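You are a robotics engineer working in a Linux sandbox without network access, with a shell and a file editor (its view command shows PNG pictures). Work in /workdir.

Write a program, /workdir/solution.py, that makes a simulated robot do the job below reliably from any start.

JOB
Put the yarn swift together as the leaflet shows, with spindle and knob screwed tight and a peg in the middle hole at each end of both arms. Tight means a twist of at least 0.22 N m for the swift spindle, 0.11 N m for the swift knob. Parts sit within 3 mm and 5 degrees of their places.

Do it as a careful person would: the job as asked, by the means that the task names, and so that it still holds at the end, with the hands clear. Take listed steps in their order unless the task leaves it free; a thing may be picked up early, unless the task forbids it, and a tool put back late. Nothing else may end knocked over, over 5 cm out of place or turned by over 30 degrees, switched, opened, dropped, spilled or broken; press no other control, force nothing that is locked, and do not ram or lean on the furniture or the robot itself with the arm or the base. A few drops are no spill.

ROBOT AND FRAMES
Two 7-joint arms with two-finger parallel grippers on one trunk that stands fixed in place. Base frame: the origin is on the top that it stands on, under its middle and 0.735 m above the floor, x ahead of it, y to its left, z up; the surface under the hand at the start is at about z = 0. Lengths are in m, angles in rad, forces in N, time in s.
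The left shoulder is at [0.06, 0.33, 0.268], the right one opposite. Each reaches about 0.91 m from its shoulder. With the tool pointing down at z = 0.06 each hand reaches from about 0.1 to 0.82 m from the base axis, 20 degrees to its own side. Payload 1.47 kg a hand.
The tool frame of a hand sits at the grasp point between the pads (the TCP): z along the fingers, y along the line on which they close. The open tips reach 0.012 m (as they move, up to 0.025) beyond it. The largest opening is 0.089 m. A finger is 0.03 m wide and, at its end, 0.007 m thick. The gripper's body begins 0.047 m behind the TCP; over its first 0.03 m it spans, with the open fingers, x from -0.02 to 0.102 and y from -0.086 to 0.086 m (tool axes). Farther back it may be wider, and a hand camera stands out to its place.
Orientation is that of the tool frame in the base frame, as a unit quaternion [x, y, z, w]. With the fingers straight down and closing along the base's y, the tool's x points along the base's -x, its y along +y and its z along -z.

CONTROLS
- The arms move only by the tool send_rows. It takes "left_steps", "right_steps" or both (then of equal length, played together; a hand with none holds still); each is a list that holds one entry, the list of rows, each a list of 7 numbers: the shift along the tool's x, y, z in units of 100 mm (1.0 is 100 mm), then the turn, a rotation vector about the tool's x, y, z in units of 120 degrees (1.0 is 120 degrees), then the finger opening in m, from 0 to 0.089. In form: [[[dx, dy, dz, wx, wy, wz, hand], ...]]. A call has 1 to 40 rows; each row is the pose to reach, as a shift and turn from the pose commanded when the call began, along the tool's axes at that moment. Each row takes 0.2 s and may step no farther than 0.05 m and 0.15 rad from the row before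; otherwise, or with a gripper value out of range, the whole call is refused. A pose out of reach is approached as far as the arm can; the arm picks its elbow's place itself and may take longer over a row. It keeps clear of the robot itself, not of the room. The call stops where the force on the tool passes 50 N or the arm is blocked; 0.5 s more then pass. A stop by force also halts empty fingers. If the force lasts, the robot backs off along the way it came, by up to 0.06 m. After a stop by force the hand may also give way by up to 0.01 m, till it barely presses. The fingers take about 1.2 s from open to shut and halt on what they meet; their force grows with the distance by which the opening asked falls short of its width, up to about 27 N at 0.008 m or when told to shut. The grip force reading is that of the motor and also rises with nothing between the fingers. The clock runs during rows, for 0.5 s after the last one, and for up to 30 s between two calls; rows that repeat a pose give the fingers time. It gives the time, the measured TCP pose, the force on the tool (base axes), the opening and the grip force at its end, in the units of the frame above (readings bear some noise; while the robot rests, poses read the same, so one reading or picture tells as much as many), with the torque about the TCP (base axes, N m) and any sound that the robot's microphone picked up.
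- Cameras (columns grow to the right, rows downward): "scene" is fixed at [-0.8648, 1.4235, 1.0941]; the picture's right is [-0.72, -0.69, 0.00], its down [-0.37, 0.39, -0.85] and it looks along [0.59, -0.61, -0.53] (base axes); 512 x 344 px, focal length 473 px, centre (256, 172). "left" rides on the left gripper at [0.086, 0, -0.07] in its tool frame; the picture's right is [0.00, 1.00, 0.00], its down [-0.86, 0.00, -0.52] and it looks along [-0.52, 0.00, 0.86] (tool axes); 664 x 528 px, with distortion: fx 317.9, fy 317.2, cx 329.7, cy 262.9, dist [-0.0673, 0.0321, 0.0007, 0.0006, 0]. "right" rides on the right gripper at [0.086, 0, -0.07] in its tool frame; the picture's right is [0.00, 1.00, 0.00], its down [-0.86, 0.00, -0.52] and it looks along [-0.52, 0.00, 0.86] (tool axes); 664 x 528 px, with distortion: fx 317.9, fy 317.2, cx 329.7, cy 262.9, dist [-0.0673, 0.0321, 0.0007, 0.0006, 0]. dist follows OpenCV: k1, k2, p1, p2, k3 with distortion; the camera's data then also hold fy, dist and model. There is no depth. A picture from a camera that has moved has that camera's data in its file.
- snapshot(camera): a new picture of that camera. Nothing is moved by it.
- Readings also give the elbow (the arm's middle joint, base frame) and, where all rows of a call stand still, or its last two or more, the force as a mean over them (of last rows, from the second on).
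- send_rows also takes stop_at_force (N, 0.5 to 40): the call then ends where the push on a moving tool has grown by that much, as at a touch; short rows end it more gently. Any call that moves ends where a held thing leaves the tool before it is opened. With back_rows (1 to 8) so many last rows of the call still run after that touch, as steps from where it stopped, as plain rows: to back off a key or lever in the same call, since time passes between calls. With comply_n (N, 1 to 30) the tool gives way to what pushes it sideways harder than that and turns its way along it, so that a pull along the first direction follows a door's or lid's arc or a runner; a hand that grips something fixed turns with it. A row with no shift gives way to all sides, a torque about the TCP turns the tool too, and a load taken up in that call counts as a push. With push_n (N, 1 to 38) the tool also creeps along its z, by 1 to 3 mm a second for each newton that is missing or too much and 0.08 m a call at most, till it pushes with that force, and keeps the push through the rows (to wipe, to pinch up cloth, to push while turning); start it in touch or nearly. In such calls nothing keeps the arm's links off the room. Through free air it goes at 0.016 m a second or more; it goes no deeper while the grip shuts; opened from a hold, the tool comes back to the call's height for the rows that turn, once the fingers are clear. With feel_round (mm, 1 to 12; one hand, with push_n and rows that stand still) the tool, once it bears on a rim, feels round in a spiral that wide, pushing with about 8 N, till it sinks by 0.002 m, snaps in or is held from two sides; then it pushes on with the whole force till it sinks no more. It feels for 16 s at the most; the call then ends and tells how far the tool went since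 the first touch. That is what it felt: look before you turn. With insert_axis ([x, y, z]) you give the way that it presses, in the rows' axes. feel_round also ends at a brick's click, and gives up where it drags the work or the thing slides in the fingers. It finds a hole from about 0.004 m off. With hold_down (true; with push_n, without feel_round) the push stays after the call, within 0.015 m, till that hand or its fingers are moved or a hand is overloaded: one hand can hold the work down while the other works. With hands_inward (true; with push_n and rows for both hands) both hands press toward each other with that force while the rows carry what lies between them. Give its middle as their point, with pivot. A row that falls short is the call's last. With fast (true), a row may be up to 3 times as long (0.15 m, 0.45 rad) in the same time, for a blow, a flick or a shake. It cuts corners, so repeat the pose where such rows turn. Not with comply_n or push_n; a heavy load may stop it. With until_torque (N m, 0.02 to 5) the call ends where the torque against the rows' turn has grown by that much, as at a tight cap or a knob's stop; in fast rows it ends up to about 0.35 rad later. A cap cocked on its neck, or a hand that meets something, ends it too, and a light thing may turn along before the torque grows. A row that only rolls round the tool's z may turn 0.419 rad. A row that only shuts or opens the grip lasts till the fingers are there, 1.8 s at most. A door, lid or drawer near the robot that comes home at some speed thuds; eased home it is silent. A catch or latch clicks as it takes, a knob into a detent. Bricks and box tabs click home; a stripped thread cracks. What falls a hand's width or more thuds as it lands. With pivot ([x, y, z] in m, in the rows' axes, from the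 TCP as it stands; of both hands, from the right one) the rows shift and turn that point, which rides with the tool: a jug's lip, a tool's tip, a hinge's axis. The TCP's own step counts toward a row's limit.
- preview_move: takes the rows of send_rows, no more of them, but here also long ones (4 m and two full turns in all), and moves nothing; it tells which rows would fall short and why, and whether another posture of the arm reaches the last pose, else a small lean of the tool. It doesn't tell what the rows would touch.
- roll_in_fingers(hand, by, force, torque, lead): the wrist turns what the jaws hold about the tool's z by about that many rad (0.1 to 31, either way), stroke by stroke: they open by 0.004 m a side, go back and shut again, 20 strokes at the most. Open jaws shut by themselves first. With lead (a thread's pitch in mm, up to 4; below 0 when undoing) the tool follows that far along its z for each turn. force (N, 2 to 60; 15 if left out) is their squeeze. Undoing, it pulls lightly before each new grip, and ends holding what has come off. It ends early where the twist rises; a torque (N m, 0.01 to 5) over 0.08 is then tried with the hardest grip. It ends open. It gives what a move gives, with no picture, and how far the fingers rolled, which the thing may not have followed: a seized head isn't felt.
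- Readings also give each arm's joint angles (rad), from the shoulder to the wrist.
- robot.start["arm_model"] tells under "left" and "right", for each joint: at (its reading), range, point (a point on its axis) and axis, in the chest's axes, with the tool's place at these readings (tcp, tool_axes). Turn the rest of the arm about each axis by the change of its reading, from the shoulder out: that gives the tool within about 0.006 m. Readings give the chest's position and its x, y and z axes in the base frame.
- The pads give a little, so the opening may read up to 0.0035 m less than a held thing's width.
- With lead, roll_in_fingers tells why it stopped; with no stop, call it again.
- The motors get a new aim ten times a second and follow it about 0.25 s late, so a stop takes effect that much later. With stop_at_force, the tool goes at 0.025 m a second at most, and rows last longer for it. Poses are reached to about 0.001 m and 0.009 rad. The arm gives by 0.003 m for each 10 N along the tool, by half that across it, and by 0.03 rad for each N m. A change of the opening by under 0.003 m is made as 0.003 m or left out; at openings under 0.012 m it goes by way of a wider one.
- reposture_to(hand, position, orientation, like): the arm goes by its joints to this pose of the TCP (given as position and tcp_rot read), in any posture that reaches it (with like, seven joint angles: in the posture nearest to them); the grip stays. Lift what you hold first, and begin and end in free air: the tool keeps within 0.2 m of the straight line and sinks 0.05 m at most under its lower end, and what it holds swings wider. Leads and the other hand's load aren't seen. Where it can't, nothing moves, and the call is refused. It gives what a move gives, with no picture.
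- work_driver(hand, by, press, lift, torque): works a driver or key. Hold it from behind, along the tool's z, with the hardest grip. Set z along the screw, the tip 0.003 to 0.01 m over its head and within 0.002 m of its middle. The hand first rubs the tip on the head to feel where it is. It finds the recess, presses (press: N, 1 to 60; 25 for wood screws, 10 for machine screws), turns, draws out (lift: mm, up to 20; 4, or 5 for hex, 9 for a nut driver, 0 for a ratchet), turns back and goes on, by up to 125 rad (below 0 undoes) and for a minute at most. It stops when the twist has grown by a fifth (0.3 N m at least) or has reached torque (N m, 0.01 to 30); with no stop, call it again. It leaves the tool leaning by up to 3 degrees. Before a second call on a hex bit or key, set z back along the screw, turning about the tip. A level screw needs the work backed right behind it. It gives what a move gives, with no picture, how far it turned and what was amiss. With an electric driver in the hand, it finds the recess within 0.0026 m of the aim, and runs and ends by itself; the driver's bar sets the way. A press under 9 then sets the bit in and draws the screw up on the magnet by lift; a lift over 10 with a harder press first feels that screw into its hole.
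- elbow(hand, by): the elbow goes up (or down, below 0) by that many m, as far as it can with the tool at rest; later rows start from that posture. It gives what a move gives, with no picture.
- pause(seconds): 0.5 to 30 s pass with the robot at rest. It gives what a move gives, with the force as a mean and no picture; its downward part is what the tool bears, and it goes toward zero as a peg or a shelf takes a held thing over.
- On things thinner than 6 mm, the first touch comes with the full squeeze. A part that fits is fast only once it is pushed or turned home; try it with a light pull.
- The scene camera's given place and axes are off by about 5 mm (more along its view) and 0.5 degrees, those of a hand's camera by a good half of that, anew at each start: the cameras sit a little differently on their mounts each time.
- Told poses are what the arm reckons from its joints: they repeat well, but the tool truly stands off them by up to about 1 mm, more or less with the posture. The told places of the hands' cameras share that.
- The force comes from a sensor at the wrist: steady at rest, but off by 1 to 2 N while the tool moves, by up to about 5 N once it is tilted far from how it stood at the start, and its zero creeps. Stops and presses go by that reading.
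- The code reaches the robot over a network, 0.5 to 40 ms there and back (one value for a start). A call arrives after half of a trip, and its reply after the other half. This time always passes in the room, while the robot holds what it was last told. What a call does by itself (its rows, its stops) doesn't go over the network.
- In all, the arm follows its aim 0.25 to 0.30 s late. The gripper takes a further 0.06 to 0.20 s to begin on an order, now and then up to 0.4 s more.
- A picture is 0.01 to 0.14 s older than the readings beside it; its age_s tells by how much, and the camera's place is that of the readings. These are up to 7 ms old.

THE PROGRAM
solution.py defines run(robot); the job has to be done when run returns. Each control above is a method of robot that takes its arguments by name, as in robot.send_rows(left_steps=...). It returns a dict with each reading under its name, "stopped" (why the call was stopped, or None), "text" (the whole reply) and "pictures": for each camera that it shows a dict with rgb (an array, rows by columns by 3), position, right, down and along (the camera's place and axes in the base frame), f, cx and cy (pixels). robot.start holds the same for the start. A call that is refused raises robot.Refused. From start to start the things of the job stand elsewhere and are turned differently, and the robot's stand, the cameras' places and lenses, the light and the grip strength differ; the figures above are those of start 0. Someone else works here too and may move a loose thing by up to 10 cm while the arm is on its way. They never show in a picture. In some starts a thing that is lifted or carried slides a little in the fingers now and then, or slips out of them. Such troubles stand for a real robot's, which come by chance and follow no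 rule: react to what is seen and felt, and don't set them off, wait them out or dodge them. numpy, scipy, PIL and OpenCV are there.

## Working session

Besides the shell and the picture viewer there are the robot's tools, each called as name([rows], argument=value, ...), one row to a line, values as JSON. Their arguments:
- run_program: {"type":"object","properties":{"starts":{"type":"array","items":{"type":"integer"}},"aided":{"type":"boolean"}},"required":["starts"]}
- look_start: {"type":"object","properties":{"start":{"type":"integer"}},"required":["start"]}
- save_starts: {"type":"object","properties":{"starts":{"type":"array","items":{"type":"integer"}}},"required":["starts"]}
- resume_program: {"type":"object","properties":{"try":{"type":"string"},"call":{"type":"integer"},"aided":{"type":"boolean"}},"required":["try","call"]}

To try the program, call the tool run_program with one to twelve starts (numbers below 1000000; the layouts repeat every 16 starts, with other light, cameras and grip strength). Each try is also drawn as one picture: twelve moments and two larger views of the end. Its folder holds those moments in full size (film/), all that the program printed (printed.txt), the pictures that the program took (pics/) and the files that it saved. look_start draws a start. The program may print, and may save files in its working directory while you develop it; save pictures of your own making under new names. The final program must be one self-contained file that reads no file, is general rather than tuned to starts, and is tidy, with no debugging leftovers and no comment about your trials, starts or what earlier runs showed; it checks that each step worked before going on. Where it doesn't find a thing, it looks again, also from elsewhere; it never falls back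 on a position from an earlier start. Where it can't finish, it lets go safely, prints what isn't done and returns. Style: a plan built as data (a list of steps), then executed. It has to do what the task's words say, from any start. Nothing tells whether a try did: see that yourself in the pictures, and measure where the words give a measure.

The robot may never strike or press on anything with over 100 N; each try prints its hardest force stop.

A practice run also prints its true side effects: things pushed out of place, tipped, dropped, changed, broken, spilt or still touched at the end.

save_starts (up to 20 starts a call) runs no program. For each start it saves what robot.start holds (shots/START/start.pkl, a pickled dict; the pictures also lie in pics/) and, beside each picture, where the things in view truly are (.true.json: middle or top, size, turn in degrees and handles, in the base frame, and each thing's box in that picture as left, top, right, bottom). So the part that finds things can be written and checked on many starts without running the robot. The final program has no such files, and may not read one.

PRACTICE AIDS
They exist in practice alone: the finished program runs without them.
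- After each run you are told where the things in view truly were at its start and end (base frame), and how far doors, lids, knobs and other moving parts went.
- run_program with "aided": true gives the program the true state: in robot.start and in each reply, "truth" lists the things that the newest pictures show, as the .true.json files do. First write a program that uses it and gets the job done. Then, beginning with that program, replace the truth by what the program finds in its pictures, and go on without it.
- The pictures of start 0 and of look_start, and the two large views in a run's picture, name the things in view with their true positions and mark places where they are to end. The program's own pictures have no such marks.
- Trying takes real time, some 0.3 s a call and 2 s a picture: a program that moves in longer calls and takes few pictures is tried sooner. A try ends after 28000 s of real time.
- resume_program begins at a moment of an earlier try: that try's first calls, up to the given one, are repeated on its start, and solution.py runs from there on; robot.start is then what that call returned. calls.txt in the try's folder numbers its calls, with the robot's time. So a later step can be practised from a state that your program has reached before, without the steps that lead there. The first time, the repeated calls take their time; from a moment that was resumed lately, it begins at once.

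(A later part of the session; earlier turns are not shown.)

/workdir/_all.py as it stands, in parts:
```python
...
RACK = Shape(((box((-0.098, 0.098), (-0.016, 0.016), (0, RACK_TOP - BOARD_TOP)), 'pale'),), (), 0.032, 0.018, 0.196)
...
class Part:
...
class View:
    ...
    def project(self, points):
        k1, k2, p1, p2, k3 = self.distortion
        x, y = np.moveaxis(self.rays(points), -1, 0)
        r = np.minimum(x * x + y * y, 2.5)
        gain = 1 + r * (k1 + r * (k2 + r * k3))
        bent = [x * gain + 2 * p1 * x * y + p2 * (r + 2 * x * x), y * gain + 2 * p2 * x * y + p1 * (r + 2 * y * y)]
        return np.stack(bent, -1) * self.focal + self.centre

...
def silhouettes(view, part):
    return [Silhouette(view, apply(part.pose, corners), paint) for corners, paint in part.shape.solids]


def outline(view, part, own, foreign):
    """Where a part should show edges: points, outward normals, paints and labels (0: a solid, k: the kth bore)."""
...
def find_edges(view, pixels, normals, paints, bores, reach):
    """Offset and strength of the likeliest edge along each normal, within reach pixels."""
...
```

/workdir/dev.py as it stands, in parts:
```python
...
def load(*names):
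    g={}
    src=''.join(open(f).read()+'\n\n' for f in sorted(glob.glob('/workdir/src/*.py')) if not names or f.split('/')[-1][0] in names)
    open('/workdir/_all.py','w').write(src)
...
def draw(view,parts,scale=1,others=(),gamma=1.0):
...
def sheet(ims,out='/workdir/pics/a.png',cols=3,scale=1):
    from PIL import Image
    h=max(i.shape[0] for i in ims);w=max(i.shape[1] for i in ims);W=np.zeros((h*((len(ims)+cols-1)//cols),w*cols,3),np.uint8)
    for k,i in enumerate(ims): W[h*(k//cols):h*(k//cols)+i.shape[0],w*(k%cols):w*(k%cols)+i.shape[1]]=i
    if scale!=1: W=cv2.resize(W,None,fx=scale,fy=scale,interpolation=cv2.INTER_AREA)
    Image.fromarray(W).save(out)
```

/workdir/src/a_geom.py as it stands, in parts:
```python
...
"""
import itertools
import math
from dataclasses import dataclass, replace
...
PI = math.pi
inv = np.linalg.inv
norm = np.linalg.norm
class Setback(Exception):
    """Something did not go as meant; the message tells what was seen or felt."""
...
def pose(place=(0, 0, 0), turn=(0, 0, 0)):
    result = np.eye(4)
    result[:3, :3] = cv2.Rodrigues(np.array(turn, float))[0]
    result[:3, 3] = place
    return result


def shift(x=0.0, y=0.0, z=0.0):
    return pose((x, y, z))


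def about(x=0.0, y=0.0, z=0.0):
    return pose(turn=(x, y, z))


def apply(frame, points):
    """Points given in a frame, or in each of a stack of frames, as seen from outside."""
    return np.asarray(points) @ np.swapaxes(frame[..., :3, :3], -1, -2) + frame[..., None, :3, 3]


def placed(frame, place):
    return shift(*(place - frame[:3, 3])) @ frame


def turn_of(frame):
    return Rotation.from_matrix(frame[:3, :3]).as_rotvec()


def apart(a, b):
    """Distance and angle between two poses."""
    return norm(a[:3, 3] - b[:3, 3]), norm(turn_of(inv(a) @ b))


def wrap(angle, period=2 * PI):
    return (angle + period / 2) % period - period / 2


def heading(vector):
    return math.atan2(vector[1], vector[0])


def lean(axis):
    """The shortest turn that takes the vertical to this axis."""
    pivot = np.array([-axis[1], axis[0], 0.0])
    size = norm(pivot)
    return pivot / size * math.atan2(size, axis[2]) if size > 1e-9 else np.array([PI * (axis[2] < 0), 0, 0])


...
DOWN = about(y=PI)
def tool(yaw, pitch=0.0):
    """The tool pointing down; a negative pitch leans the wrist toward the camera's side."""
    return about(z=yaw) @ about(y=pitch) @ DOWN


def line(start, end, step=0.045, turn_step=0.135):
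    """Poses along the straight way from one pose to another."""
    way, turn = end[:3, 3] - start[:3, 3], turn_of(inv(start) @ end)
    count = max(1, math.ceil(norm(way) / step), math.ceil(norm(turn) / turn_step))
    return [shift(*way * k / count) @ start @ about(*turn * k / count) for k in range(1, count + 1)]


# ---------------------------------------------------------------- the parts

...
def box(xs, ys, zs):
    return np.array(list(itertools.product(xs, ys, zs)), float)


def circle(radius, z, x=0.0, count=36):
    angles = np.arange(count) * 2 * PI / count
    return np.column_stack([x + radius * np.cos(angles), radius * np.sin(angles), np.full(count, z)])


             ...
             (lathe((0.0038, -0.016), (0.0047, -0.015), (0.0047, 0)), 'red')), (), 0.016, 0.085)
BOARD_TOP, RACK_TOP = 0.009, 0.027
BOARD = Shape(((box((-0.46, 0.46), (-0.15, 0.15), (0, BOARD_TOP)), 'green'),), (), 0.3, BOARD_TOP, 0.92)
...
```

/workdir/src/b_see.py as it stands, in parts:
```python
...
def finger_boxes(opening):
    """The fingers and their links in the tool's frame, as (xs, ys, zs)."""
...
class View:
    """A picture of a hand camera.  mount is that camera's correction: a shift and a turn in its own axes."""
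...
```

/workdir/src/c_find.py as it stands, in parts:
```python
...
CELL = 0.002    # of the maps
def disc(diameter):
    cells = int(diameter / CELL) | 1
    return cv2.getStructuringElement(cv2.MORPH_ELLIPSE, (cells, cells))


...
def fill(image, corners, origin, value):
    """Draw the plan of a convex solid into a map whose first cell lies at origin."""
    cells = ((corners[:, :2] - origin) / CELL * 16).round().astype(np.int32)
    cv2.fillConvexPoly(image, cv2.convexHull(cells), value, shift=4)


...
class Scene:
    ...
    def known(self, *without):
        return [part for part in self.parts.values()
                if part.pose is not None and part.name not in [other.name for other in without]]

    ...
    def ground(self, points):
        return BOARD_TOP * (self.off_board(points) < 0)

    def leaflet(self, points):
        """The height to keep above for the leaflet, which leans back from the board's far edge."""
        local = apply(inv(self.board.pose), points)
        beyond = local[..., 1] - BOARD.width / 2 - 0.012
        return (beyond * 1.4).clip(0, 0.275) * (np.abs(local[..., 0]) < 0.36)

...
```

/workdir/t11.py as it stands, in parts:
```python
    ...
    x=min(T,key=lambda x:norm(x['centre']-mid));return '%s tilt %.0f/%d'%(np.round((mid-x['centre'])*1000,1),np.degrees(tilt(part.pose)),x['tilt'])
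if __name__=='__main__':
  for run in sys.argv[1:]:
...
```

```bash
cd /workdir; for r in 006_start8 007_start8 008_start8; do echo == $r; cut -c1-260 runs/$r/printed.txt | tail -42; done
```

```text
== 006_start8
   T upper swift foot [0.34, 0.1, 0.02] 0.0 0 
   T lower swift foot [0.34, 0.1, 0.02] -90.0 0 
sp 0.7101449275362319 [0.2416 0.1966 0.0261] [ 0.9893 -0.146   0.0003]
grip [0.258  0.1949 0.0394] w 0.0332 F [-0.1 -0.1  1.1] T [ 0.06 -0.02  0.  ] t 59.3 
[-0.0124  0.0007  0.0172] [ 0.9655  0.0014 -0.2605]
held [-0.0129  0.0003  0.017 ] [ 0.9676  0.0041 -0.2523] 0.44642857142857145
0 every row is in reach
20 every row is in reach
40 every row is in reach
60 every row is in reach
80 every row is in reach
100 every row is in reach
120 every row is in reach
140 left hand would fall short: row 8, 9 (row 8: joint 5 at its end (1 is at the shoulder); short by 0.005 m and 0.07 rad; no clear posture reaches the la
160 every row is in reach
180 every row is in reach
200 every row is in reach
220 every row is in reach
240 every row is in reach
260 every row is in reach
280 every row is in reach
300 every row is in reach
320 every row is in reach
340 every row is in reach
[ 0.531  0.213 -0.504  2.82   1.752  1.395 -2.988]
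held [-0.0135  0.0002  0.0166] [ 0.968   0.0061 -0.2508] 0.5892857142857143
goal [0.3379 0.1116 0.0642]
   T upper swift foot [0.34, 0.1, 0.02] 0.0 0 
   T swift spindle [0.341, 0.098, 0.079] 110.0 0 
   T lower swift foot [0.34, 0.1, 0.02] -90.0 0 
down [0.3384 0.1115 0.0634] w 0.0332 F [-0.2 -1.1  0.8] T [ 0.06 -0.03  0.04] t 71.5 stopped in row 5 (left hand): the force on the tool changed by as much as was asked; the commanded pose now lies on the row's line, as far along as the tool got
   T upper swift foot [0.34, 0.1, 0.02] 0.0 0 
   T swift spindle [0.341, 0.099, 0.074] 110.0 0 
   T lower swift foot [0.34, 0.1, 0.02] -90.0 0 
open [0.3383 0.1118 0.0634] w 0.0499 F [-0.4 -0.3  0.9] T [ 0.08 -0.03  0.06] t 72.7 
   T upper swift foot [0.34, 0.099, 0.02] 0.0 0 
   T swift spindle [0.34, 0.124, 0.062] 115.0 40 
   T lower swift foot [0.34, 0.1, 0.02] -90.0 0 
   T upper swift foot [0.34, 0.099, 0.02] 0.0 0 
   T swift spindle [0.34, 0.125, 0.061] 114.0 41 
   T lower swift foot [0.34, 0.1, 0.02] -90.0 0 
[-0.052 -0.281  0.744  2.56   0.264  0.81   0.483]
== 007_start8
feel [0.3377 0.109  0.0608] w 0.0332 F [ 0.4 -1.4 -1.8] T [-0.03 -0.03  0.  ] t 88.7 the left tool went since the first touch: [-0.0007, -0.0024, -0.0023]
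   T upper swift foot [0.342, 0.097, 0.02] 0.0 0 
   T swift spindle [0.342, 0.096, 0.072] 114.0 1 
   T lower swift foot [0.342, 0.098, 0.02] -90.0 0 
pause [0.3378 0.1091 0.0609] w 0.0332 F [ 0.2 -0.8 -1.3] T [-0.02 -0.02 -0.02] t 89.7 
open [0.3383 0.109  0.0613] w 0.0499 F [-0.3 -0.7 -0.2] T [ 0.   -0.04  0.05] t 91.4 
   T upper swift foot [0.342, 0.098, 0.02] 0.0 0 
   T swift spindle [0.342, 0.098, 0.063] 115.0 0 
   T lower swift foot [0.342, 0.098, 0.02] -90.0 0 
   T upper swift foot [0.342, 0.098, 0.02] 0.0 0 
   T swift spindle [0.342, 0.098, 0.063] 115.0 0 
   T lower swift foot [0.342, 0.098, 0.02] -90.0 0 
[-0.096 -0.3    0.78   2.566  0.298  0.81   0.45 ]
   T upper swift foot [0.342, 0.098, 0.02] 0.0 0 
   T swift spindle [0.342, 0.098, 0.063] 115.0 0 
   T lower swift foot [0.342, 0.098, 0.02] -90.0 0 
grip [0.3404 0.099  0.0675] w 0.0341 F [-0.6 -2.8  1.6] T [ 0.04  0.03 -0.02] t 103.1 
   T upper swift foot [0.342, 0.1, 0.02] 1.0 0 
   T swift spindle [0.342, 0.1, 0.063] 116.0 0 
   T lower swift foot [0.342, 0.1, 0.02] -90.0 0 
push [0.3404 0.0991 0.0674] w 0.0341 F [ 0.  -0.8  0.8] T [ 0.04  0.   -0.02] t 104.2 stopped in row 3 (left hand): the force on the tool changed by as much as was asked; the commanded pose now lies on the row's line, as far along as the tool got
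   T upper swift foot [0.342, 0.1, 0.02] 1.0 0 
   T swift spindle [0.342, 0.1, 0.063] 116.0 0 
   T lower swift foot [0.342, 0.1, 0.02] -90.0 0 
roll [0.3384 0.1008 0.0644] w 0.0504 F [ 0.  -0.9  0. ] T [ 0.14  0.   -0.01] t 146.3 fingers rolled: 12.008 | strokes: 5
   T upper swift foot [0.34, 0.102, 0.02] -16.0 0 
   T swift spindle [0.34, 0.102, 0.061] 148.0 0 
   T lower swift foot [0.34, 0.102, 0.02] -107.0 0 
roll [0.3385 0.1014 0.063 ] w 0.0504 F [ 0.2 -0.6  0. ] T [ 0.1   0.03 -0.01] t 198.8 fingers rolled: 12.008 | strokes: 5
   T upper swift foot [0.339, 0.103, 0.02] -16.0 0 
   T swift spindle [0.339, 0.103, 0.058] -179.0 0 
   T lower swift foot [0.339, 0.103, 0.02] -107.0 0 
roll [0.339  0.1036 0.0621] w 0.0504 F [ 0.6 -0.8 -0.4] T [0.13 0.08 0.  ] t 263.6 fingers rolled: 11.676 | strokes: 6
   T upper swift foot [0.339, 0.105, 0.02] 137.0 0 
   T swift spindle [0.339, 0.105, 0.057] -161.0 0 
   T lower swift foot [0.339, 0.105, 0.02] 45.0 0 
== 008_start8
-4.794080891578282 -0.0015999999999999973 [ 0.204 -0.017  0.489  2.62   0.017  0.538 -2.367]
   T swift spindle [0.343, 0.097, 0.058] 179.0 0 
   T lower swift foot [0.343, 0.097, 0.02] -90.0 0 
grip [0.3417 0.0974 0.061 ] w 0.0332 F [ 0.2 -0.1 -0.2] T [0.03 0.03 0.01] t 193.6 
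roll [0.3415 0.0966 0.0599] w 0.0332 F [-4.6  0.6  8. ] T [0.12 0.14 0.02] t 199.0 
-4.792477100710851 -0.0010999999999999968 [ 0.241 -0.016  0.452  2.62   0.019  0.538 -2.374]
   T swift spindle [0.343, 0.097, 0.057] -96.0 0 
   T lower swift foot [0.343, 0.097, 0.02] -90.0 0 
grip [0.3417 0.0973 0.06  ] w 0.0337 F [ 1.7 -0.3  0.8] T [0.14 0.02 0.  ] t 211.8 
roll [0.3416 0.0963 0.0585] w 0.0332 F [-0.4 -0.7 -0.4] T [ 0.1  -0.08 -0.01] t 215.7 stopped in row 10 (left hand): the torque grew by the amount asked; the commanded pose is now the measured one
-3.404101136483104 -0.0014999999999999944 [ 0.255 -0.009  0.44   2.618  0.005  0.536 -0.965]
   T swift spindle [0.342, 0.098, 0.057] 74.0 0 
   T lower swift foot [0.342, 0.098, 0.02] -76.0 0 
inch [0.3421 0.0954 0.0582] w 0.0337 F [-4.1  2.5 11.1] T [0.17 0.17 0.18] t 217.3 
-0.03585602509997177
inch [0.3421 0.0952 0.058 ] w 0.0337 F [-5.8  0.2 12.9] T [0.16 0.31 0.3 ] t 218.9 
-0.044934366722464425
inch [0.3421 0.0951 0.0577] w 0.0341 F [-4.7 -0.5 10.2] T [0.1  0.22 0.25] t 220.4 
-0.05384066041633595
inch [0.3424 0.0951 0.0571] w 0.0341 F [-5.3 -0.2 11.7] T [0.12 0.21 0.24] t 222.0 
-0.04895008418849667
inch [0.3423 0.0949 0.0567] w 0.0341 F [-5.8  0.  12.2] T [0.16 0.1  0.25] t 223.5 
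-0.05499469440494309
inch [0.3425 0.0947 0.0565] w 0.0341 F [-5.3 -0.1 11.6] T [0.13 0.17 0.18] t 225.1 
-0.04761018624140867
inch [0.3426 0.0947 0.056 ] w 0.0337 F [-5.7  0.5 12.7] T [0.12 0.13 0.12] t 226.6 
-0.05619872626967304
inch [0.3426 0.0946 0.0555] w 0.0337 F [-5.8  0.1 12.5] T [0.12 0.13 0.2 ] t 228.2 
-0.049176620239794744
inch [0.3426 0.0945 0.0551] w 0.0332 F [-4.1  0.1 10.6] T [0.23 0.22 0.25] t 229.7 
-0.039231559226449164
inch [0.3428 0.0947 0.0552] w 0.0337 F [-4.1  0.9 12.5] T [0.17 0.16 0.43] t 231.3 
-0.04913099863603598
inch [0.3429 0.0947 0.0552] w 0.0337 F [-3.9  0.8 12.5] T [0.16 0.18 0.41] t 232.8 
-0.05027369011598104
inch [0.3429 0.0947 0.0552] w 0.0341 F [-4.3  0.8 12.2] T [0.16 0.12 0.45] t 234.4 
-0.04917050060148931
   T swift spindle [0.345, 0.097, 0.057] 70.0 0 
   T lower swift foot [0.345, 0.097, 0.02] -77.0 0 
open [0.3428 0.0947 0.0551] w 0.0495 F [ 0.3 -0.5 -0.5] T [0.08 0.04 0.  ] t 236.0 
   T swift spindle [0.345, 0.097, 0.057] 70.0 0 
   T lower swift foot [0.345, 0.097, 0.02] -77.0 0 
```

```bash
cd /workdir; cat e3.py | cut -c1-260; echo; cat e4.py | cut -c1-260; grep -c . runs/008_start8/calls.txt; grep -n roll runs/*/calls.txt | cut -c1-200 | head
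```

```text
def run(robot):
    W=World(robot);L=W.L;R=W.R
    try: go(W,L,R)
    finally: W.save()
def go(W,L,R):
    MOUNT['left'][:]=[ 0.0002,-0.0016,-0.01,0.0029,-0.0001,-0.0034]
    L.open=0;Rm=L.R.copy();c=np.array([0.34,0.1,0.031])
    say('feel',L,L.play([(L.p,L.R)]*3,push_n=4,feel_round=3,insert_axis=[float(x) for x in L.R.T@-UP]));see(W,L);show(W,'spindle','foot')
    say('pause',L,W.call('pause',seconds=0.5))
    say('open',L,L.grip(0.05));see(W,L);show(W,'spindle','foot')
    L.go(L.p-Rm[:,2]*0.05+[0,0,0.03]);L.go(L.p+[0,0,0.08])
    Rm=tool(np.pi);L.travel(c+[0,0,0.1],Rm,0.16);L.go(L.p);see(W,L,'standing');show(W,'spindle','foot');print(L.q)
    g=c+[0,0,0.005+0.006+0.0245]
    L.go(g,Rm);L.settle(g,Rm);see(W,L);show(W,'spindle','foot');say('grip',L,L.grip(0));see(W,L);show(W,'spindle','foot')
    say('push',L,L.go(L.p-[0,0,0.004],step=0.002,stop_at_force=3));see(W,L);show(W,'spindle','foot')
    for k in range(3):
        rep=W.call('roll_in_fingers',hand='left',by=12,force=15,torque=0.3,lead=1.25);say('roll',L,rep);see(W,L);show(W,'spindle','foot')

def run(robot):
    W=World(robot);L=W.L;R=W.R
    try: go(W,L,R)
    finally: W.save()
def roll(L,by,step=0.4,hold=0,**kw):
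    n=math.ceil(abs(by)/step);P=[(L.p,L.R@Rz(by*k/n)) for k in range(1,n+1)];P+=[P[-1]]*hold
    return L.play40(P,**kw)
def go(W,L,R):
    L.open=0.05
    c=np.array([0.3415,0.0975,0.031]);az=math.atan2(c[1]-0.33,c[0]-0.06)
    g=c+[0,0,0.005+0.005+0.0245]
    for k in range(8):
        Rm=tool(az-0.7);L.travel(g,Rm,0.0,w=0.046);L.settle(g,Rm)
        say('grip',L,L.grip(0))
        L.go(L.p-[0,0,0.003],step=0.001,stop_at_force=3)
        z0=L.p[2];c0=L.here()[3]
        rep=roll(L,4.8,push_n=8,until_torque=0.12);say('roll',L,rep);print(L.here()[3]-c0,L.p[2]-z0,L.q)
        see(W,L);show(W,'spindle','lower')
        if rep['stopped']: break
        L.grip(0.046);g[2]-=0.00095
    for k in range(12):
        c0=L.here()[3]
        rep=roll(L,0.05,hold=4,push_n=12);say('inch',L,rep);print(L.here()[3]-c0)
        if abs(L.torque[2])>0.45: break
    see(W,L);show(W,'spindle','lower')
    say('open',L,L.grip(0.05));see(W,L);show(W,'spindle','lower')
160
runs/007_start8/calls.txt:95:95 146.3 s roll_in_fingers
runs/007_start8/calls.txt:97:97 198.8 s roll_in_fingers
runs/007_start8/calls.txt:99:99 263.6 s roll_in_fingers
```

```bash
cd /workdir; cat > src/d_hand.py <<'E'
# ---------------------------------------------------------------- room to move

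GRIPPER_BOXES = [((-0.02, 0.102), (-0.05, 0.05), (-0.077, -0.047)), ((-0.04, 0.11), (-0.06, 0.06), (-0.12, -0.077)),
                 ((-0.05, 0.05), (-0.06, 0.06), (-0.3, -0.12))]
FULL_OPENING = 0.089


def surface(sides, spacing):
    """Points all over the faces of a box."""
    points = box(*(np.linspace(*side, math.ceil(abs(side[1] - side[0]) / spacing) + 1) for side in sides))
    return points[((points == points.min(0)) | (points == points.max(0))).any(1)]


@functools.lru_cache
def gripper_points(opening):
    return np.vstack([surface(sides, 0.008) for sides in finger_boxes(opening)]
                     + [surface(sides, 0.017) for sides in GRIPPER_BOXES])


class Terrain:
    """The heights of all that stands on the table, each thing widened by a margin."""
    ORIGIN, SIZE = np.array([-0.4, -1.1]), np.array([700, 1100])

    def __init__(self, scene, margin, *without):
        self.scene = scene
        solids = [apply(part.pose, corners) for part in scene.known(*without) for corners, _ in part.shape.solids]
        for x, y, radius in COLUMNS:
            solids += [circle(radius - margin, 0.012) + (x, y, 0), circle(radius - 0.012 - margin / 2, 0.5) + (x, y, 0)]
        heights = np.zeros(self.SIZE[::-1], np.float32)
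        for solid in sorted(solids, key=lambda solid: solid[:, 2].max()):
            fill(heights, solid, self.ORIGIN, solid[:, 2].max())
        self.heights = cv2.dilate(heights, disc(2 * margin))

    def clearance(self, points):
        """The least height of the points over what is under them."""
        if self.scene.board is None:
            return points[..., 2].min(-1) - LEAFLET_TOP
        cells = ((points[..., :2] - self.ORIGIN) / CELL).round().astype(int).clip(0, self.SIZE - 1)
        floor = np.maximum(self.scene.ground(points), self.scene.leaflet(points))
        return (points[..., 2] - np.maximum(floor, self.heights[cells[..., 1], cells[..., 0]])).min(-1)


# ---------------------------------------------------------------- a hand

TWIST_RANGE = (-2 * PI + 0.25, -0.25)   # of the tool's yaw against the arm's azimuth
GIVE = np.array([0.00015, 0.00015, 0.0003])     # how the arm yields along the tool's axes, per N


class Hand:
    """One arm with its gripper and camera.  aim is the commanded pose, tcp the measured one."""

    def __init__(self, robot, side):
        self.robot, self.side, self.shoulder = robot, side, SHOULDERS[side]
        self.outward = 1 if side == 'left' else -1
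        self.mount = np.zeros(6)
        self.load = self.grip = None    # the part held, and its pose in the tool's frame
        self.read(robot.start)
        self.aim, self.opening = self.tcp, FULL_OPENING

    def read(self, reply):
        def reading(name):
            return np.array(reply[f'{self.side}_{name}'])
        self.tcp = pose(reading('position'), Rotation.from_quat(reading('tcp_rot')).as_rotvec())
        self.force, self.torque, self.width = reading('wrist_force'), reading('ft_torque'), float(reading('width'))
        self.twist = self.outward * reading('joint angles')[6] - PI

    def look(self):
        reply = self.robot.snapshot(camera=self.side)
        return View(reply['pictures'][self.side], self.mount, self.tcp, self.width)

    # Poses round the shoulder: radius, azimuth, height, twist, and the tool's lean about two level axes.

    def polar(self, frame, twist=-PI):
        offset = frame[:3, 3] - self.shoulder
        azimuth = heading(offset)
        turned = about(z=-azimuth) @ frame @ DOWN
        leaning = lean(turned[:3, 2])
        yaw = heading((pose(turn=-leaning) @ turned)[:3, 0])
        return np.array([norm(offset[:2]), azimuth, frame[2, 3], twist + wrap(yaw - twist), *leaning[:2]])

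    def unpolar(self, radius, azimuth, height, twist, lean_x=0.0, lean_y=0.0):
        return (shift(*self.shoulder[:2], height) @ about(z=azimuth) @ shift(radius)
                @ about(lean_x, lean_y) @ tool(twist))

    def arc(self, start, end):
        change = end - start
        length = norm([change[0], change[1] * max(start[0], end[0]), change[2]])
        turn = (norm(change[4:]) + abs(change[1] + change[3])
                + abs(change[1]) * max(norm(start[4:]), norm(end[4:])))
        count = math.ceil(max(length / 0.04, turn / 0.13) - 1e-6)
        return [self.unpolar(*(start + change * k / count)) for k in range(1, count + 1)]

    def strain(self, frame):
        """A guess at how awkward a pose is for the arm; infinite where it is plainly out of reach."""
        wrist = apply(frame, [(0, 0, -0.3)])[0] - self.shoulder
        near, far, twist = norm(wrist[:2]), norm(wrist), self.polar(frame)[3]
        if near < 0.175 or far > 0.725 or not TWIST_RANGE[0] < twist < TWIST_RANGE[1]:
            return math.inf
        return max(0.26 - near, 0) * 8 + max(far - 0.6, 0) * 8 + 0.02 * (twist + PI) ** 2

    def body(self):
        """Points of the gripper and its load, in the tool's frame."""
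        if self.load is None:
            return gripper_points(self.opening)
        corners = self.load.shape.corners
        return np.vstack([gripper_points(round(self.width, 3)),
                          apply(self.grip, surface(np.column_stack([corners.min(0), corners.max(0)]), 0.012))])

    def route(self, goal, terrain):
        """Poses to the goal: straight up, across as low as the terrain allows, and straight down."""
        start, end, body = self.polar(self.aim, self.twist), self.polar(goal), self.body()
        distance, angle = apart(placed(self.aim, goal[:3, 3] * (1, 1, 0) + (0, 0, start[2])), placed(goal, goal[:3, 3]))
        far = norm((self.aim - goal)[:2, 3]) > 0.05 or abs(end[3] - start[3]) > 0.5 or angle > 0.5
        first, last = (np.array([max(each[0], 0.27 * far), *each[1:]]) for each in (start, end))
        swept = np.eye(6)[3] * (last[1] - first[1])
        detours = [[], [np.r_[first[:3], last[3:]] + swept], [np.r_[last[:3], first[3:]] - swept],
                   [np.r_[0.36, (first[1:] + last[1:]) / 2]]]
        ways = []
        for detour in detours[:4 if far else 1]:
            if all(TWIST_RANGE[0] < each[3] < TWIST_RANGE[1] for each in detour):
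                stops = np.array([start, first, *detour, last, end]) * (1, 1, 0, 1, 1, 1)
                needs = [0.018 - terrain.clearance(apply(np.array([self.unpolar(*a)] + self.arc(a, b)), body)).min()
                         for a, b in zip(stops, stops[1:])]
                stops[:, 2] = np.max([needs[:1] + needs, needs + needs[-1:],
                                      [start[2]] * 2 + [min(start[2], end[2])] * len(detour) + [end[2]] * 2], axis=0)
                ways.append((max(needs) + 0.02 * len(detour), [start, *stops, end]))
        height, stops = min(ways, key=lambda way: way[0])
        if height > 0.4:
            raise Setback(f'the {self.side} hand has no clear way')
        return [each for a, b in zip(stops, stops[1:]) for each in self.arc(a, b)] + [goal]

    def rows(self, poses, opening):
        rows, last = [], np.zeros(3)
        for step in inv(self.aim) @ np.array(poses):
            turn = turn_of(step)
            last = min((turn * (1 + laps * 2 * PI / max(norm(turn), 1e-9)) for laps in (0, -1, 1, -2)),
                       key=lambda each: norm(each - last))
            rows.append([*map(float, step[:3, 3] / 0.1), *map(float, last / (2 * PI / 3)), float(opening)])
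        return {self.side + '_steps': [rows]}

    def reaches(self, poses):
        poses = poses[::-math.ceil(len(poses) / 36)][::-1]
        try:
            return self.robot.preview_move(**self.rows(poses, self.opening))['text'].startswith('every row is in reach')
        except self.robot.Refused:
            return False

    def send(self, poses, **options):
        """One call through the poses.  Returns whether it was stopped."""
        reply = self.robot.send_rows(**self.rows(poses, self.opening), **options)
        self.read(reply)
        (distance, angle), (miss, turn_miss) = apart(self.aim, poses[-1]), apart(poses[-1], self.tcp)
        lost = reply['stopped'] or miss > 0.005 or turn_miss > 0.05
        trust = 1.0 if lost else min(1.0, 10 * distance + angle)
        self.aim = pose(turn=(0, 0, 0)) @ shift(*trust * (self.tcp - poses[-1])[:3, 3]) @ poses[-1] @ about(
            *trust * turn_of(inv(poses[-1]) @ self.tcp))
        if self.load is not None:
            self.load.pose = self.tcp @ self.grip
            if self.width < self.load.shape.width - 0.007:
                name, self.load = self.load.name, None
                raise Setback(f'the {name} slipped out of the {self.side} hand')
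        return bool(reply['stopped'])

    def play(self, poses):
        """Go through the poses in free air and come to rest."""
        poses = poses + poses[-1:] * 2
        for k in range(0, len(poses), 22):
            chunk = poses[k:k + 22]
            if self.send(chunk) or apart(self.tcp, chunk[-1])[0] > 0.012 or apart(self.tcp, chunk[-1])[1] > 0.1:
                raise Setback(f'the {self.side} hand was held up on its way')

    def glide(self, goal, step=0.03):
        self.play(line(self.aim, goal, step))

    def rise(self, by, step=0.02):
        self.glide(shift(z=by) @ self.aim, step)

    def lower(self, height, force, step):
        """Go straight down to that height, or till the force grows by that much.  Returns whether it touched."""
        goal = shift(z=height - self.aim[2, 3]) @ self.aim
        poses = line(self.aim, goal, step)
        for k in range(0, len(poses), 40):
            if self.send(poses[k:k + 40], stop_at_force=force):
                self.aim = shift(z=self.tcp[2, 3] - height) @ goal
                return True
        return False

    def set_opening(self, opening):
        if opening != self.opening:
            self.opening = opening
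            self.send([self.aim])

    def ease(self, free_force):
        """Give way till the force reads as it did in free air."""
        axes = self.tcp[:3, :3]
        self.send([shift(*axes @ (GIVE * ((self.force - free_force) @ axes))) @ self.aim] * 2)
        self.aim = self.tcp
E
python - <<'E'
s=open('/workdir/src/d_hand.py').read()
s=s.replace("""        distance, angle = apart(placed(self.aim, goal[:3, 3] * (1, 1, 0) + (0, 0, start[2])), placed(goal, goal[:3, 3]))
        far = norm((self.aim - goal)[:2, 3]) > 0.05 or abs(end[3] - start[3]) > 0.5 or angle > 0.5
""","""        far = norm((self.aim - goal)[:2, 3]) > 0.05 or norm(end[3:] - start[3:]) > 0.5
""")
s=s.replace("""        self.aim = pose(turn=(0, 0, 0)) @ shift(*trust * (self.tcp - poses[-1])[:3, 3]) @ poses[-1] @ about(
            *trust * turn_of(inv(poses[-1]) @ self.tcp))
""","""        self.aim = between(poses[-1], self.tcp, trust)
""")
open('/workdir/src/d_hand.py','w').write(s)
s=open('/workdir/src/a_geom.py').read()
a=s.index("def line(start");b=s.index("# ---------------------------------------------------------------- the parts")
s=s[:a]+'''def between(start, end, share):
    return shift(*share * (end - start)[:3, 3]) @ start @ about(*share * turn_of(inv(start) @ end))


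def line(start, end, step, turn_step=0.13):
    """Poses along the straight way from one pose to another."""
    distance, angle = apart(start, end)
    count = max(1, math.ceil(distance / step), math.ceil(angle / turn_step))
    return [between(start, end, k / count) for k in range(1, count + 1)]


'''+s[b:]
s=s.replace("import itertools\n","import functools\nimport itertools\n").replace("BOARD_TOP, RACK_TOP = 0.009, 0.027","BOARD_TOP, RACK_TOP, LEAFLET_TOP = 0.009, 0.027, 0.275")
open('/workdir/src/a_geom.py','w').write(s)
s=open('/workdir/src/c_find.py').read()
s=s.replace("clip(0, 0.275)","clip(0, LEAFLET_TOP)")
open('/workdir/src/c_find.py','w').write(s)
E
grep -n "stopped\|short" runs/*/printed.txt | cut -c1-330 | awk -F'stopped|short' '{print substr($2,1,200)}' | sort | uniq -c | sort -rn | head -20; head -5 runs/011_start8/calls.txt; ls runs/011_start8
```

```text
      4  in row 8 (left hand): the force on the tool changed by as much as was asked; the commanded pose now lies on the row's line, as far along as the tool got
      3 : row 8, 9 (row 8: the arm would meet the robot's body; 
      3 ': None, 'text': 'every row is in reach', 'every row is in reach': '', 'pictures': {}}
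      2 : row 9, 10, 11 (row 9: the arm would meet the other arm; 
      2 : row 9, 10 (row 9: the arm would meet the other arm; 
      2 : row 7, 8, 9 (row 7: the arm would meet the other arm; 
      2 : row 5, 6, 7, 8 (row 5: the arm would meet the other arm; 
      2 : row 4, 5 (row 4: the arm would meet the robot's body; 
      2 : row 3, 4 (row 3: the arm would meet the robot's body; 
      2  in row 9 (left hand): the force on the tool changed by as much as was asked; the commanded pose now lies on the row's line, as far along as the tool got
      2  in row 5 (left hand): the force on the tool changed by as much as was asked; the commanded pose now lies on the row's line, as far along as the tool got
      2  in row 14 (left hand): the force on the tool changed by as much as was asked; the commanded pose now lies on the row's line, as far along as the tool got
      1 : row 9 (row 9: the arm would meet the robot's body; 
      1 : row 9 (row 9: the arm would meet the other arm; 
      1 : row 8, 9 (row 8: the arm would meet the other arm; 
      1 : row 8, 9 (row 8: joint 5 at its end (1 is at the shoulder); 
      1 : row 8, 9 (row 8: joint 4, 7 at its end (1 is at the shoulder); 
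      1 : row 7, 8, 9 (row 7: the arm would meet the robot's body; 
      1 : row 7, 8, 9 (row 7: the arm is stretched; 
      1 : row 7, 8 (row 7: the arm is stretched; 
1 4.0 s send_rows
2 9.1 s send_rows
3 12.8 s send_rows
4 13.8 s send_rows
5 14.5 s send_rows
calls.txt
film
film.png
pics
printed.txt
shots.pkl
solution.py
```

```bash
cd /workdir; python - <<'E'
s=open('shim.py').read()
s=s.replace("""            if name == 'preview_move':
""","""            s.n += 1
            if name == 'preview_move':
""").replace("            s.n += 1; s.t = r.get","            s.t = r.get")
open('shim.py','w').write(s)
E
python mk.py
```

```text
(no output)
```

run_program(starts=[8], aided=true)

```text
start 8: the program ran to its end; ended at 192 s after 91 calls; force stops 0; side effects: none; picture: runs/014_start8/film.png
truly, at the start (base frame, m): upper swift foot middle [0.358, 0.443, 0.02], turned 113.0 degrees; bearing ring middle [0.111, 0.545, 0.004], turned -33.0 degrees; bearing ring middle [0.226, 0.554, 0.013], turned -36.0 degrees; swift arm middle [0.455, 0.345, 0.018], turned -90.0 degrees; swift arm middle [0.455, -0.145, 0.018], turned -90.0 degrees; swift peg middle [0.34, -0.16, 0.062], turned -90.0 degrees; swift peg middle [0.34, -0.208, 0.062], turned -90.0 degrees; swift peg middle [0.34, -0.256, 0.062], turned -90.0 degrees; swift peg middle [0.34, -0.304, 0.062], turned -90.0 degrees; swift spindle middle [0.268, 0.196, 0.026], turned -7.0 degrees; swift knob middle [0.245, -0.2, 0.021], turned -90.0 degrees; yarn swift leaflet middle [0.609, 0.208, 0.133], turned -91.0 degrees; lower swift foot middle [0.34, 0.1, 0.02], turned -90.0 degrees; green work board middle [0.34, 0.1, 0.014], turned -90.0 degrees
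truly, at the end (base frame, m): upper swift foot middle [0.341, 0.101, 0.02], turned 180.0 degrees; bearing ring middle [0.111, 0.545, 0.004], turned -33.0 degrees; bearing ring middle [0.226, 0.554, 0.013], turned -36.0 degrees; swift arm middle [0.455, 0.345, 0.018], turned -90.0 degrees; swift arm middle [0.455, -0.145, 0.018], turned -90.0 degrees; swift peg middle [0.34, -0.16, 0.062], turned -90.0 degrees; swift peg middle [0.34, -0.208, 0.062], turned -90.0 degrees; swift peg middle [0.34, -0.256, 0.062], turned -90.0 degrees; swift peg middle [0.34, -0.304, 0.062], turned -90.0 degrees; swift spindle middle [0.341, 0.101, 0.063], turned -123.0 degrees; swift knob middle [0.245, -0.2, 0.021], turned -90.0 degrees; lower swift foot middle [0.341, 0.101, 0.02], turned -90.0 degrees; green work board middle [0.34, 0.1, 0.014], turned -90.0 degrees; yarn swift leaflet middle [0.609, 0.208, 0.133], turned -91.0 degrees
calls 91 shots 26 sim 192 cpu 21
```

```bash
cd /workdir; cut -c1-250 runs/014_start8/log.txt; wc -l runs/014_start8/calls.txt
```

```text
=== STEP 0 call 0
=== take_stock None
      #1 5s send r n22  [ 377.  -578.   329.1] w88.9 F [ 0.1  0.  -0.3] T [-0.01  0.03 -0.01] 
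      #2 9s send r n16  [ 131.3 -744.2  331.1] w88.9 F [-0.1  0.  -0.3] T [-0.01 -0.01  0.  ] 
      #3 14s send l n22  [369.  524.4 319.5] w88.9 F [0.8 0.2 0. ] T [-0.03  0.1   0.01] 
      #4 18s send l n19  [211.9 667.9 330.5] w88.9 F [-0.1 -0.3  0. ] T [ 0.03 -0.02  0.01] 
      #5 shot 0 left
      #6 21s send l n10  [401.1 474.8 330.4] w88.9 F [0.  0.1 0.2] T [-0.02 -0.01  0.  ] 
      #7 shot 1 left
      #8 23s send l n10  [407.4 203.  328.6] w88.9 F [0.2 0.  0.2] T [0.   0.02 0.  ] 
      #9 shot 2 left
      #10 26s send l n10  [227.1   1.4 330.5] w88.9 F [ 0.   0.1 -0.1] T [-0.01 -0.01  0.  ] 
      #11 shot 3 left
      #12 32s send l n22  [302.3 659.8 330.7] w88.9 F [ 0.3 -0.3  0. ] T [0.05 0.04 0.  ] 
      #13 35s send l n8  [130.1 744.8 330. ] w88.9 F [ 0.  -0.7 -0.1] T [0.1 0.  0. ] 
      #14 36s send r n6  [ 211.1 -667.7  329.9] w88.9 F [-0.2  0.2 -0.3] T [-0.04 -0.02  0.  ] 
      #15 shot 4 right
      #16 39s send r n10  [ 399.8 -473.4  329.7] w88.9 F [-0.3  0.  -0.2] T [-0.01 -0.04  0.  ] 
      #17 shot 5 right
      #18 42s send r n10  [ 407.5 -203.1  329.3] w88.9 F [-0.1 -0.1 -0.1] T [ 0.01 -0.01 -0.01] 
      #19 shot 6 right
      #20 44s send r n10  [227.7   0.1 330.7] w88.9 F [ 0.3  0.  -0.5] T [0.   0.06 0.  ] 
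      #21 shot 7 right
    search ('lower foot', ('q0.88', '(338.6 102.3 9.0 y90.0 t0.0)', 'err [-1.4  2.3  0. ] true [0.34, 0.1, 0.02] y-90 t0')) 0.6s
      #22 51s send r n22  [ 302.4 -661.7  328.5] w88.9 F [ 0.   0.  -0.4] T [0. 0. 0.] 
      #23 53s send r n8  [ 131.4 -742.9  330.2] w88.9 F [-0.2 -0.1 -0.4] T [ 0.   -0.02  0.  ] 
      #24 58s send l n22  [359.2 126.6 206.8] w88.9 F [-0.1 -0.2  0. ] T [ 0.04  0.   -0.01] 
      #25 59s send l n4  [339.7 103.  200.6] w88.9 F [-0.1 -0.4  0.4] T [ 0.07 -0.01  0.  ] 
      #26 shot 8 left
      #27 63s send l n17  [338.6 102.2 100.6] w88.9 F [ 0.2 -0.5  0.2] T [0.09 0.04 0.  ] 
      #28 shot 9 left
      #29 67s send l n14  [339.2 102.2  75.4] w88.9 F [ 0.1 -0.5  0.2] T [0.08 0.01 0.  ] 
      #30 shot 10 left
      #31 70s send l n16  [338.3 102.1  74.5] w88.9 F [ 0.1 -0.6 -0.2] T [0.08 0.01 0.  ] 
      #32 shot 11 left
      #33 74s send l n15  [339.1 102.8  99.7] w88.9 F [0.1 0.  0.3] T [ 0.01  0.01 -0.01] 
      #34 shot 12 left
    calibrate ('left', [-0.7, -1.7, -9.6, 1.8, 4.2, -2.2], 'q0.88') 0.7s
      #35 80s send l n22  [364.  588.8 254.8] w88.9 F [-0.1 -0.5  0.2] T [ 0.08 -0.01  0.  ] 
      #36 83s send l n14  [132.4 744.5 330. ] w88.9 F [ 0.2 -0.6  0.3] T [0.1  0.02 0.  ] 
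      #37 89s send r n22  [ 461.6 -159.6  200.2] w88.9 F [ 0.2 -0.2 -0.4] T [ 0.02  0.04 -0.01] 
      #38 92s send r n11  [337.9 101.2 199.8] w88.9 F [-0.4 -0.2 -0.6] T [ 0.01 -0.06  0.  ] 
      #39 shot 13 right
      #40 96s send r n17  [338.7 103.5 100.4] w88.9 F [-0.4  0.  -0.3] T [ 0.   -0.05  0.  ] 
      #41 shot 14 right
      #42 100s send r n14  [338.9 102.   74.1] w88.9 F [ 0.2  0.  -0.4] T [-0.01  0.03  0.  ] 
      #43 shot 15 right
      #44 103s send r n16  [337.9 102.4  75. ] w88.9 F [ 0.1  0.1 -0.4] T [-0.02  0.03 -0.01] 
      #45 shot 16 right
      #46 107s send r n15  [339.  102.5 100.5] w88.9 F [-0.3  0.  -0.2] T [-0.01 -0.03  0.  ] 
      #47 shot 17 right
    calibrate ('right', [-0.7, -1.5, 2.6, 1.7, 7.6, 1.5], 'q0.83') 0.7s
    search ('lower foot', ('q0.99', '(340.9 100.8 9.0 y90.0 t0.0)', 'err [ 0.9  0.8 -0. ] true [0.34, 0.1, 0.02] y-90 t0')) 2.6s
    search ('upper foot', ('q1.00', '(358.5 443.7 9.0 y112.7 t0.0)', 'err [ 0.5  0.7 -0. ] true [0.358, 0.443, 0.02] y113 t0')) 2.5s
    search ('lower arm', ('q1.00', '(455.4 345.0 9.1 y89.8 t0.0)', 'err [0.4 0.  0.1] true [0.455, 0.345, 0.018] y-90 t0')) 2.4s
    search ('upper arm', ('q1.00', '(456.5 -143.3 9.4 y90.1 t0.1)', 'err [1.5 1.6 0.4] true [0.455, -0.145, 0.018] y-90 t180')) 1.9s
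    search ('peg 1', ('q0.94', '(341.3 -255.9 27.0 y1.7 t0.0)', 'err [ 1.3  0.1 -0.3] true [0.34, -0.256, 0.062] y-90 t0')) 0.4s
    search ('peg 2', ('q0.90', '(341.5 -304.1 27.0 y0.8 t0.0)', 'err [ 1.5 -0.1 -0.3] true [0.34, -0.304, 0.062] y-90 t0')) 0.4s
    search ('peg 3', ('q0.89', '(341.5 -159.5 27.0 y-1.0 t0.0)', 'err [ 1.5  0.5 -0.3] true [0.34, -0.16, 0.062] y-90 t0')) 0.5s
    search ('peg 4', ('q0.93', '(341.6 -207.6 27.0 y-1.7 t0.0)', 'err [ 1.6  0.4 -0.3] true [0.34, -0.208, 0.062] y-90 t0')) 0.5s
    search ('spindle', ('q0.96', '(242.6 200.5 26.0 y82.8 t90.0)', 'err [ 0.6  1.1 -0. ] true [0.268, 0.196, 0.026] y-7 t90')) 1.7s
    search ('knob', ('q1.00', '(246.0 -199.5 9.0 y1.9 t0.0)', 'err [ 1.   0.5 -0. ] true [0.245, -0.2, 0.021] y-90 t0')) 0.5s
    search ('lower ring', ('q0.99', '(226.3 555.0 9.0 y0.4 t0.0)', 'err [ 0.3  1.  -0. ] true [0.226, 0.554, 0.013] y-36 t0')) 0.5s
    search ('upper ring', ('q0.96', '(111.9 547.2 0.0 y0.2 t0.0)', 'err [0.9 2.2 0. ] true [0.111, 0.545, 0.004] y-33 t0')) 0.4s
    search ('block', ('q0.88', '(251.3 355.7 9.8 y0.6 t12.3)', '')) 0.5s
=== STEP 1 call 47
=== put upper foot
      #48 128s send r n22  [ 349.7 -582.8  200.8] w88.9 F [-0.1 -0.5 -0.8] T [ 0.07  0.   -0.01] 
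      #49 131s send r n11  [ 131.5 -742.5  330.7] w88.9 F [-0.1  0.2 -0.3] T [-0.04  0.    0.  ] 
    choose_grasp ('upper foot', 'left', [0.32, 0.483, 0.037, -4.798, 0.0, 0.0], 0.05, np.True_) 0.1s
      #51 136s send l n22  [199.1 704.5  87.3] w88.9 F [ 0.  -0.6 -0.3] T [ 0.09 -0.02 -0.01] 
      #52 138s send l n11  [343.2 478.9  87.2] w88.9 F [-0.1 -0.7  0.3] T [ 0.11 -0.02  0.  ] 
      #53 140s send l n1  [343.2 479.   87.2] w49.9 F [-0.2 -0.6  0.3] T [ 0.1  -0.03 -0.01] 
      #54 shot 18 left
    locate ('upper foot', 'q0.97', '(358.2 442.4 9.5 y112.7 t0.0)', 'err [ 0.2 -0.6  0.5] true [0.358, 0.443, 0.02] y113 t0') 0.1s
    choose_grasp ('upper foot', 'left', [0.32, 0.48, 0.037, -4.796, -0.0, 0.0], 0.05, np.True_) 0.0s
      #56 141s send l n3  [343.6 478.1  86.9] w49.9 F [-0.1 -0.8  0.4] T [ 0.13 -0.02  0.  ] 
      #57 144s send l n13 {'stop_at_force': 5} [343.1 477.7  38. ] w49.9 F [ 0.3 -0.6 -0.1] T [0.09 0.04 0.  ] 
      #58 shot 19 left
      #59 146s send l n1  [343.6 477.5  37.6] w31.9 F [ 0.1 -0.4  0.2] T [-0.03  0.02 -0.03] 
    close_on ('upper foot', 'sh1.00', '(358.3 441.8 9.4 y112.7 t0.1)', 'err [ 0.3 -1.1  0.4] true [0.358, 0.443, 0.02] y113 t0', 'grip', '(38.6 0.0 28.2 y-180.0 t179.9)') 0.1s
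      #60 147s send l n6  [343.9 477.9  57.4] w31.9 F [ 0.1 -0.5 -1.1] T [0.11 0.03 0.  ] 
      #62 151s send l n16  [301.6 100.9  90.6] w31.9 F [ 0.  -0.5 -1.1] T [ 0.07  0.02 -0.01] 
      #63 shot 20 left
    sight_load ('sh0.82', 'grip', '(38.4 -0.2 28.5 y-179.9 t179.9)', 'err [ 0.  -1.2  0.1] true [0.34, 0.102, 0.073] y180 t0') 0.0s
    sight_swift ('sh0.46', [('lower foot', '0.46', '(339.5 99.1 8.8 y89.8 t0.0)')], 'err [-0.5 -0.9 -0.2] true [0.34, 0.1, 0.02] y-90 t0') 0.1s
      #64 153s send l n5  [301.6  99.4  63.5] w31.9 F [ 0.4 -0.6 -1.1] T [0.1  0.09 0.  ] 
      #65 156s send l n10 {'stop_at_force': 3} [301.3  99.8  54.1] w31.9 F [ 0.2 -0.5 -1. ] T [0.08 0.07 0.  ] 
      #66 159s send l n14 {'stop_at_force': 5} [301.3  99.   37.6] w31.9 F [ 0.5 -0.6 -0.8] T [0.1 0.1 0. ] stopped in row 13 (left hand): TOUCH
    feel_in (True, 'goal', '(301.1 98.9 37.3 y-0.1 t179.9)', 'off', array([0.2, 0.1, 0.3])) 0.0s
      #67 160s send l n2  [301.2  99.   37.6] w31.9 F [ 0.  -0.2  0. ] T [0.05 0.   0.  ] 
      #68 161s send l n1  [301.3  99.   37.5] w46.0 F [-0.2 -0.2  0.1] T [ 0.03 -0.03 -0.01] 
      #69 163s send l n5  [301.6  99.1  87.9] w46.0 F [ 0.1 -0.5  0. ] T [0.08 0.   0.  ] 
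      #70 shot 21 left
    sight_swift ('sh0.71', [('lower foot', '0.46', '(339.4 99.1 9.1 y89.8 t0.1)'), ('upper foot', '0.99', '(339.4 99.1 9.1 y179.6 t0.1)')], 'err [-0.6 -0.9  0.1] true [0.34, 0.1, 0.02] y-90 t0') 0.1s
=== STEP 2 call 70
=== put spindle
    choose_grasp ('spindle', 'left', [0.238, -0.586, 0.04, -2.682, -0.115, 0.233], 0.052, np.True_) 0.0s
      #72 165s send l n8  [258.3 198.4  89.5] w46.0 F [ 0.3 -0.6  0. ] T [ 0.09  0.03 -0.02] 
      #73 166s send l n1  [258.3 198.4  89.4] w51.9 F [ 0.3 -0.5  0.1] T [ 0.08  0.04 -0.02] 
      #74 shot 22 left
    locate ('spindle', 'q0.82', '(241.9 195.7 26.1 y-97.1 t90.0)', 'err [-0.1 -0.6  0.1] true [0.268, 0.193, 0.026] y-97 t90') 0.1s
    choose_grasp ('spindle', 'left', [0.24, -0.604, 0.04, -2.663, -0.12, 0.231], 0.052, np.True_) 0.0s
      #76 167s send l n3  [257.6 193.8  89.5] w51.9 F [ 0.4 -0.4 -0.1] T [ 0.06  0.06 -0.01] 
      #77 171s send l n13 {'stop_at_force': 5} [257.8 194.1  39.9] w51.9 F [ 0.1 -0.7 -0.2] T [ 0.11  0.02 -0.02] 
      #78 shot 23 left
      #79 172s send l n1  [257.8 194.1  40. ] w33.2 F [-0.5 -0.5  0.5] T [ 0.07 -0.05 -0.02] 
    close_on ('spindle', 'sh0.63', '(241.6 195.7 26.3 y-97.5 t90.0)', 'err [-0.4 -1.8  0.3] true [0.268, 0.194, 0.026] y-96 t90', 'grip', '(-12.2 -0.2 17.5 y3.6 t105.0)') 0.1s
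      #80 174s send l n7  [257.4 194.1  60.3] w33.2 F [ 0.3 -0.9 -0.5] T [ 0.13  0.04 -0.03] 
      #82 181s send l n22  [329.8  89.   97.3] w33.2 F [ 0.5  0.1 -0.3] T [-0.04  0.02  0.03] 
      #83 182s send l n4  [329.5  89.8  93.8] w33.2 F [ 0.3  0.  -0.4] T [-0.04  0.    0.04] 
      #84 shot 24 left
    sight_load ('sh0.32', 'grip', '(-11.7 -0.3 17.5 y3.6 t105.1)', 'err [-0.8 -1.3  0.2] true [0.34, 0.101, 0.104] y-123 t1') 0.0s
    sight_swift ('sh0.96', [('lower foot', '0.96', '(339.5 100.0 8.8 y89.7 t0.1)'), ('upper foot', '0.95', '(339.5 100.0 8.8 y179.6 t0.1)')], 'err [-0.5  0.  -0.2] true [0.34, 0.1, 0.02] y-90 t0') 0.1s
      #85 184s send l n5  [329.5  90.7  67.3] w33.2 F [-0.1  0.  -0.3] T [-0.04  0.    0.01] 
      #86 186s send l n10 {'stop_at_force': 3} [329.6  90.6  58.4] w33.2 F [ 0.4  0.  -0.4] T [-0.04  0.02  0.06] 
      #87 188s send l n6 {'stop_at_force': 5} [329.8  90.3  52.8] w33.2 F [ 0.1 -0.5  0.3] T [0.24 0.02 0.08] stopped in row 6 (left hand): TOUCH
    feel_in (True, 'goal', '(329.8 90.1 46.6 y48.9 t105.1)', 'off', array([-0. ,  0.2,  6.2])) 0.0s
      #88 189s send l n2  [329.8  90.3  52.8] w33.2 F [ 0.2 -0.4  0.1] T [0.22 0.03 0.06] 
      #89 190s send l n1  [329.8  90.3  52.8] w46.9 F [ 0.3 -0.3  0.1] T [-0.03  0.    0.07] 
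      #90 192s send l n5  [329.8  90.6 102.6] w46.9 F [-0.1 -0.1  0.4] T [-0.07  0.02  0.01] 
      #91 shot 25 left
    sight_swift ('sh0.84', [('lower foot', '0.90', '(339.9 100.2 8.9 y89.8 t0.1)'), ('upper foot', '0.96', '(339.9 100.2 8.9 y179.8 t0.1)'), ('spindle', '0.38', '(339.9 100.2 37.2 y44.9 t0.1)')], 'err [-1.1 -0.8 -0.1] true [0.341, 0.101, 0.02] y-90 t
=== STEP 3 call 91
91 runs/014_start8/calls.txt
```

```bash
cd /workdir; cat > sh.py <<'E'
"""sh.py RUN idx[:r:k]... : logged shots with the believed parts (blue on edge / red not)"""
from dev import *
import _all
def load_shots(run):
    S=pickle.load(open(f'/workdir/runs/{run}/shots.pkl','rb'))
    for s in S:
        if s['pic']['rgb'].ndim<3: s['pic']['rgb']=cv2.imdecode(s['pic']['rgb'],1)
    return S
def vw(s): return View(s['pic'],s['mount'].copy(),s['tcp'],s['w'])
def parts_of(d): return {n:Part(n,PARTS.get(n,RACK),T,m) for n,(T,m) in d.items() if T is not None}
def marked(view,parts,scale=1,gamma=0.75):
    im=draw(view,[],scale,gamma=gamma);S=[silhouettes(view,p) for p in parts]
    for k,p in enumerate(parts):
        o=outline(view,p,S[k],[s for j,g in enumerate(S) if j!=k for s in g])
        if o and len(o[0])>2:
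            px=view.project(o[0]);off,st=find_edges(view,px,o[1],o[2],o[3]>0,2)
            for u,a,b in zip(px,off,st): cv2.circle(im,tuple(((u+0.5)*scale-0.5).round().astype(int)),0 if scale<2 else 1,(0,80,255) if abs(a)<1.3 and b>4 else (255,255,0) if b<=4 else (255,0,255),-1)
    return im
if __name__=='__main__':
    S=load_shots(sys.argv[1]);ims=[]
    for a in sys.argv[2:]:
        a=a.split(':');i=int(a[0]);s=S[i];v=vw(s);P=parts_of(s.get('after',s['before']))
        if len(a)>1:
            r=int(a[1]);k=max(1,round(300/r));im=marked(v,list(P.values()),k)
            c=v.project(P[a[2].replace('_',' ')].middle if len(a)>2 else apply(s['tcp'],[(0,0,0.035)])[0]).round().astype(int);u=min(max(c[0],r),664-r);w=min(max(c[1],r),528-r)
            im=im[(w-r)*k:(w+r)*k,(u-r)*k:(u+r)*k].copy()
        else: im=marked(v,list(P.values()))
        cv2.putText(im,str(i),(5,22),0,0.7,(255,255,255),2);ims.append(im)
    sheet(ims,cols=min(3,len(ims)) if len(ims)!=4 else 2)
E
python - <<'E'
s=open('/workdir/shim.py').read()
s=s.replace("""        log('   ', name, text(""","""        if name in ('locate', 'sight_load', 'sight_swift', 'close_on') and JOB.left.robot.shots: JOB.left.robot.shots[-1]['after'] = {p.name: (p.pose, p.mounted) for p in JOB.parts.values()}
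        log('   ', name, text(""")
open('/workdir/shim.py','w').write(s)
E
python sh.py 014_start8 20 21 22:100:spindle 23:100 24:150 25:150:spindle
```

```text
(no output)
```

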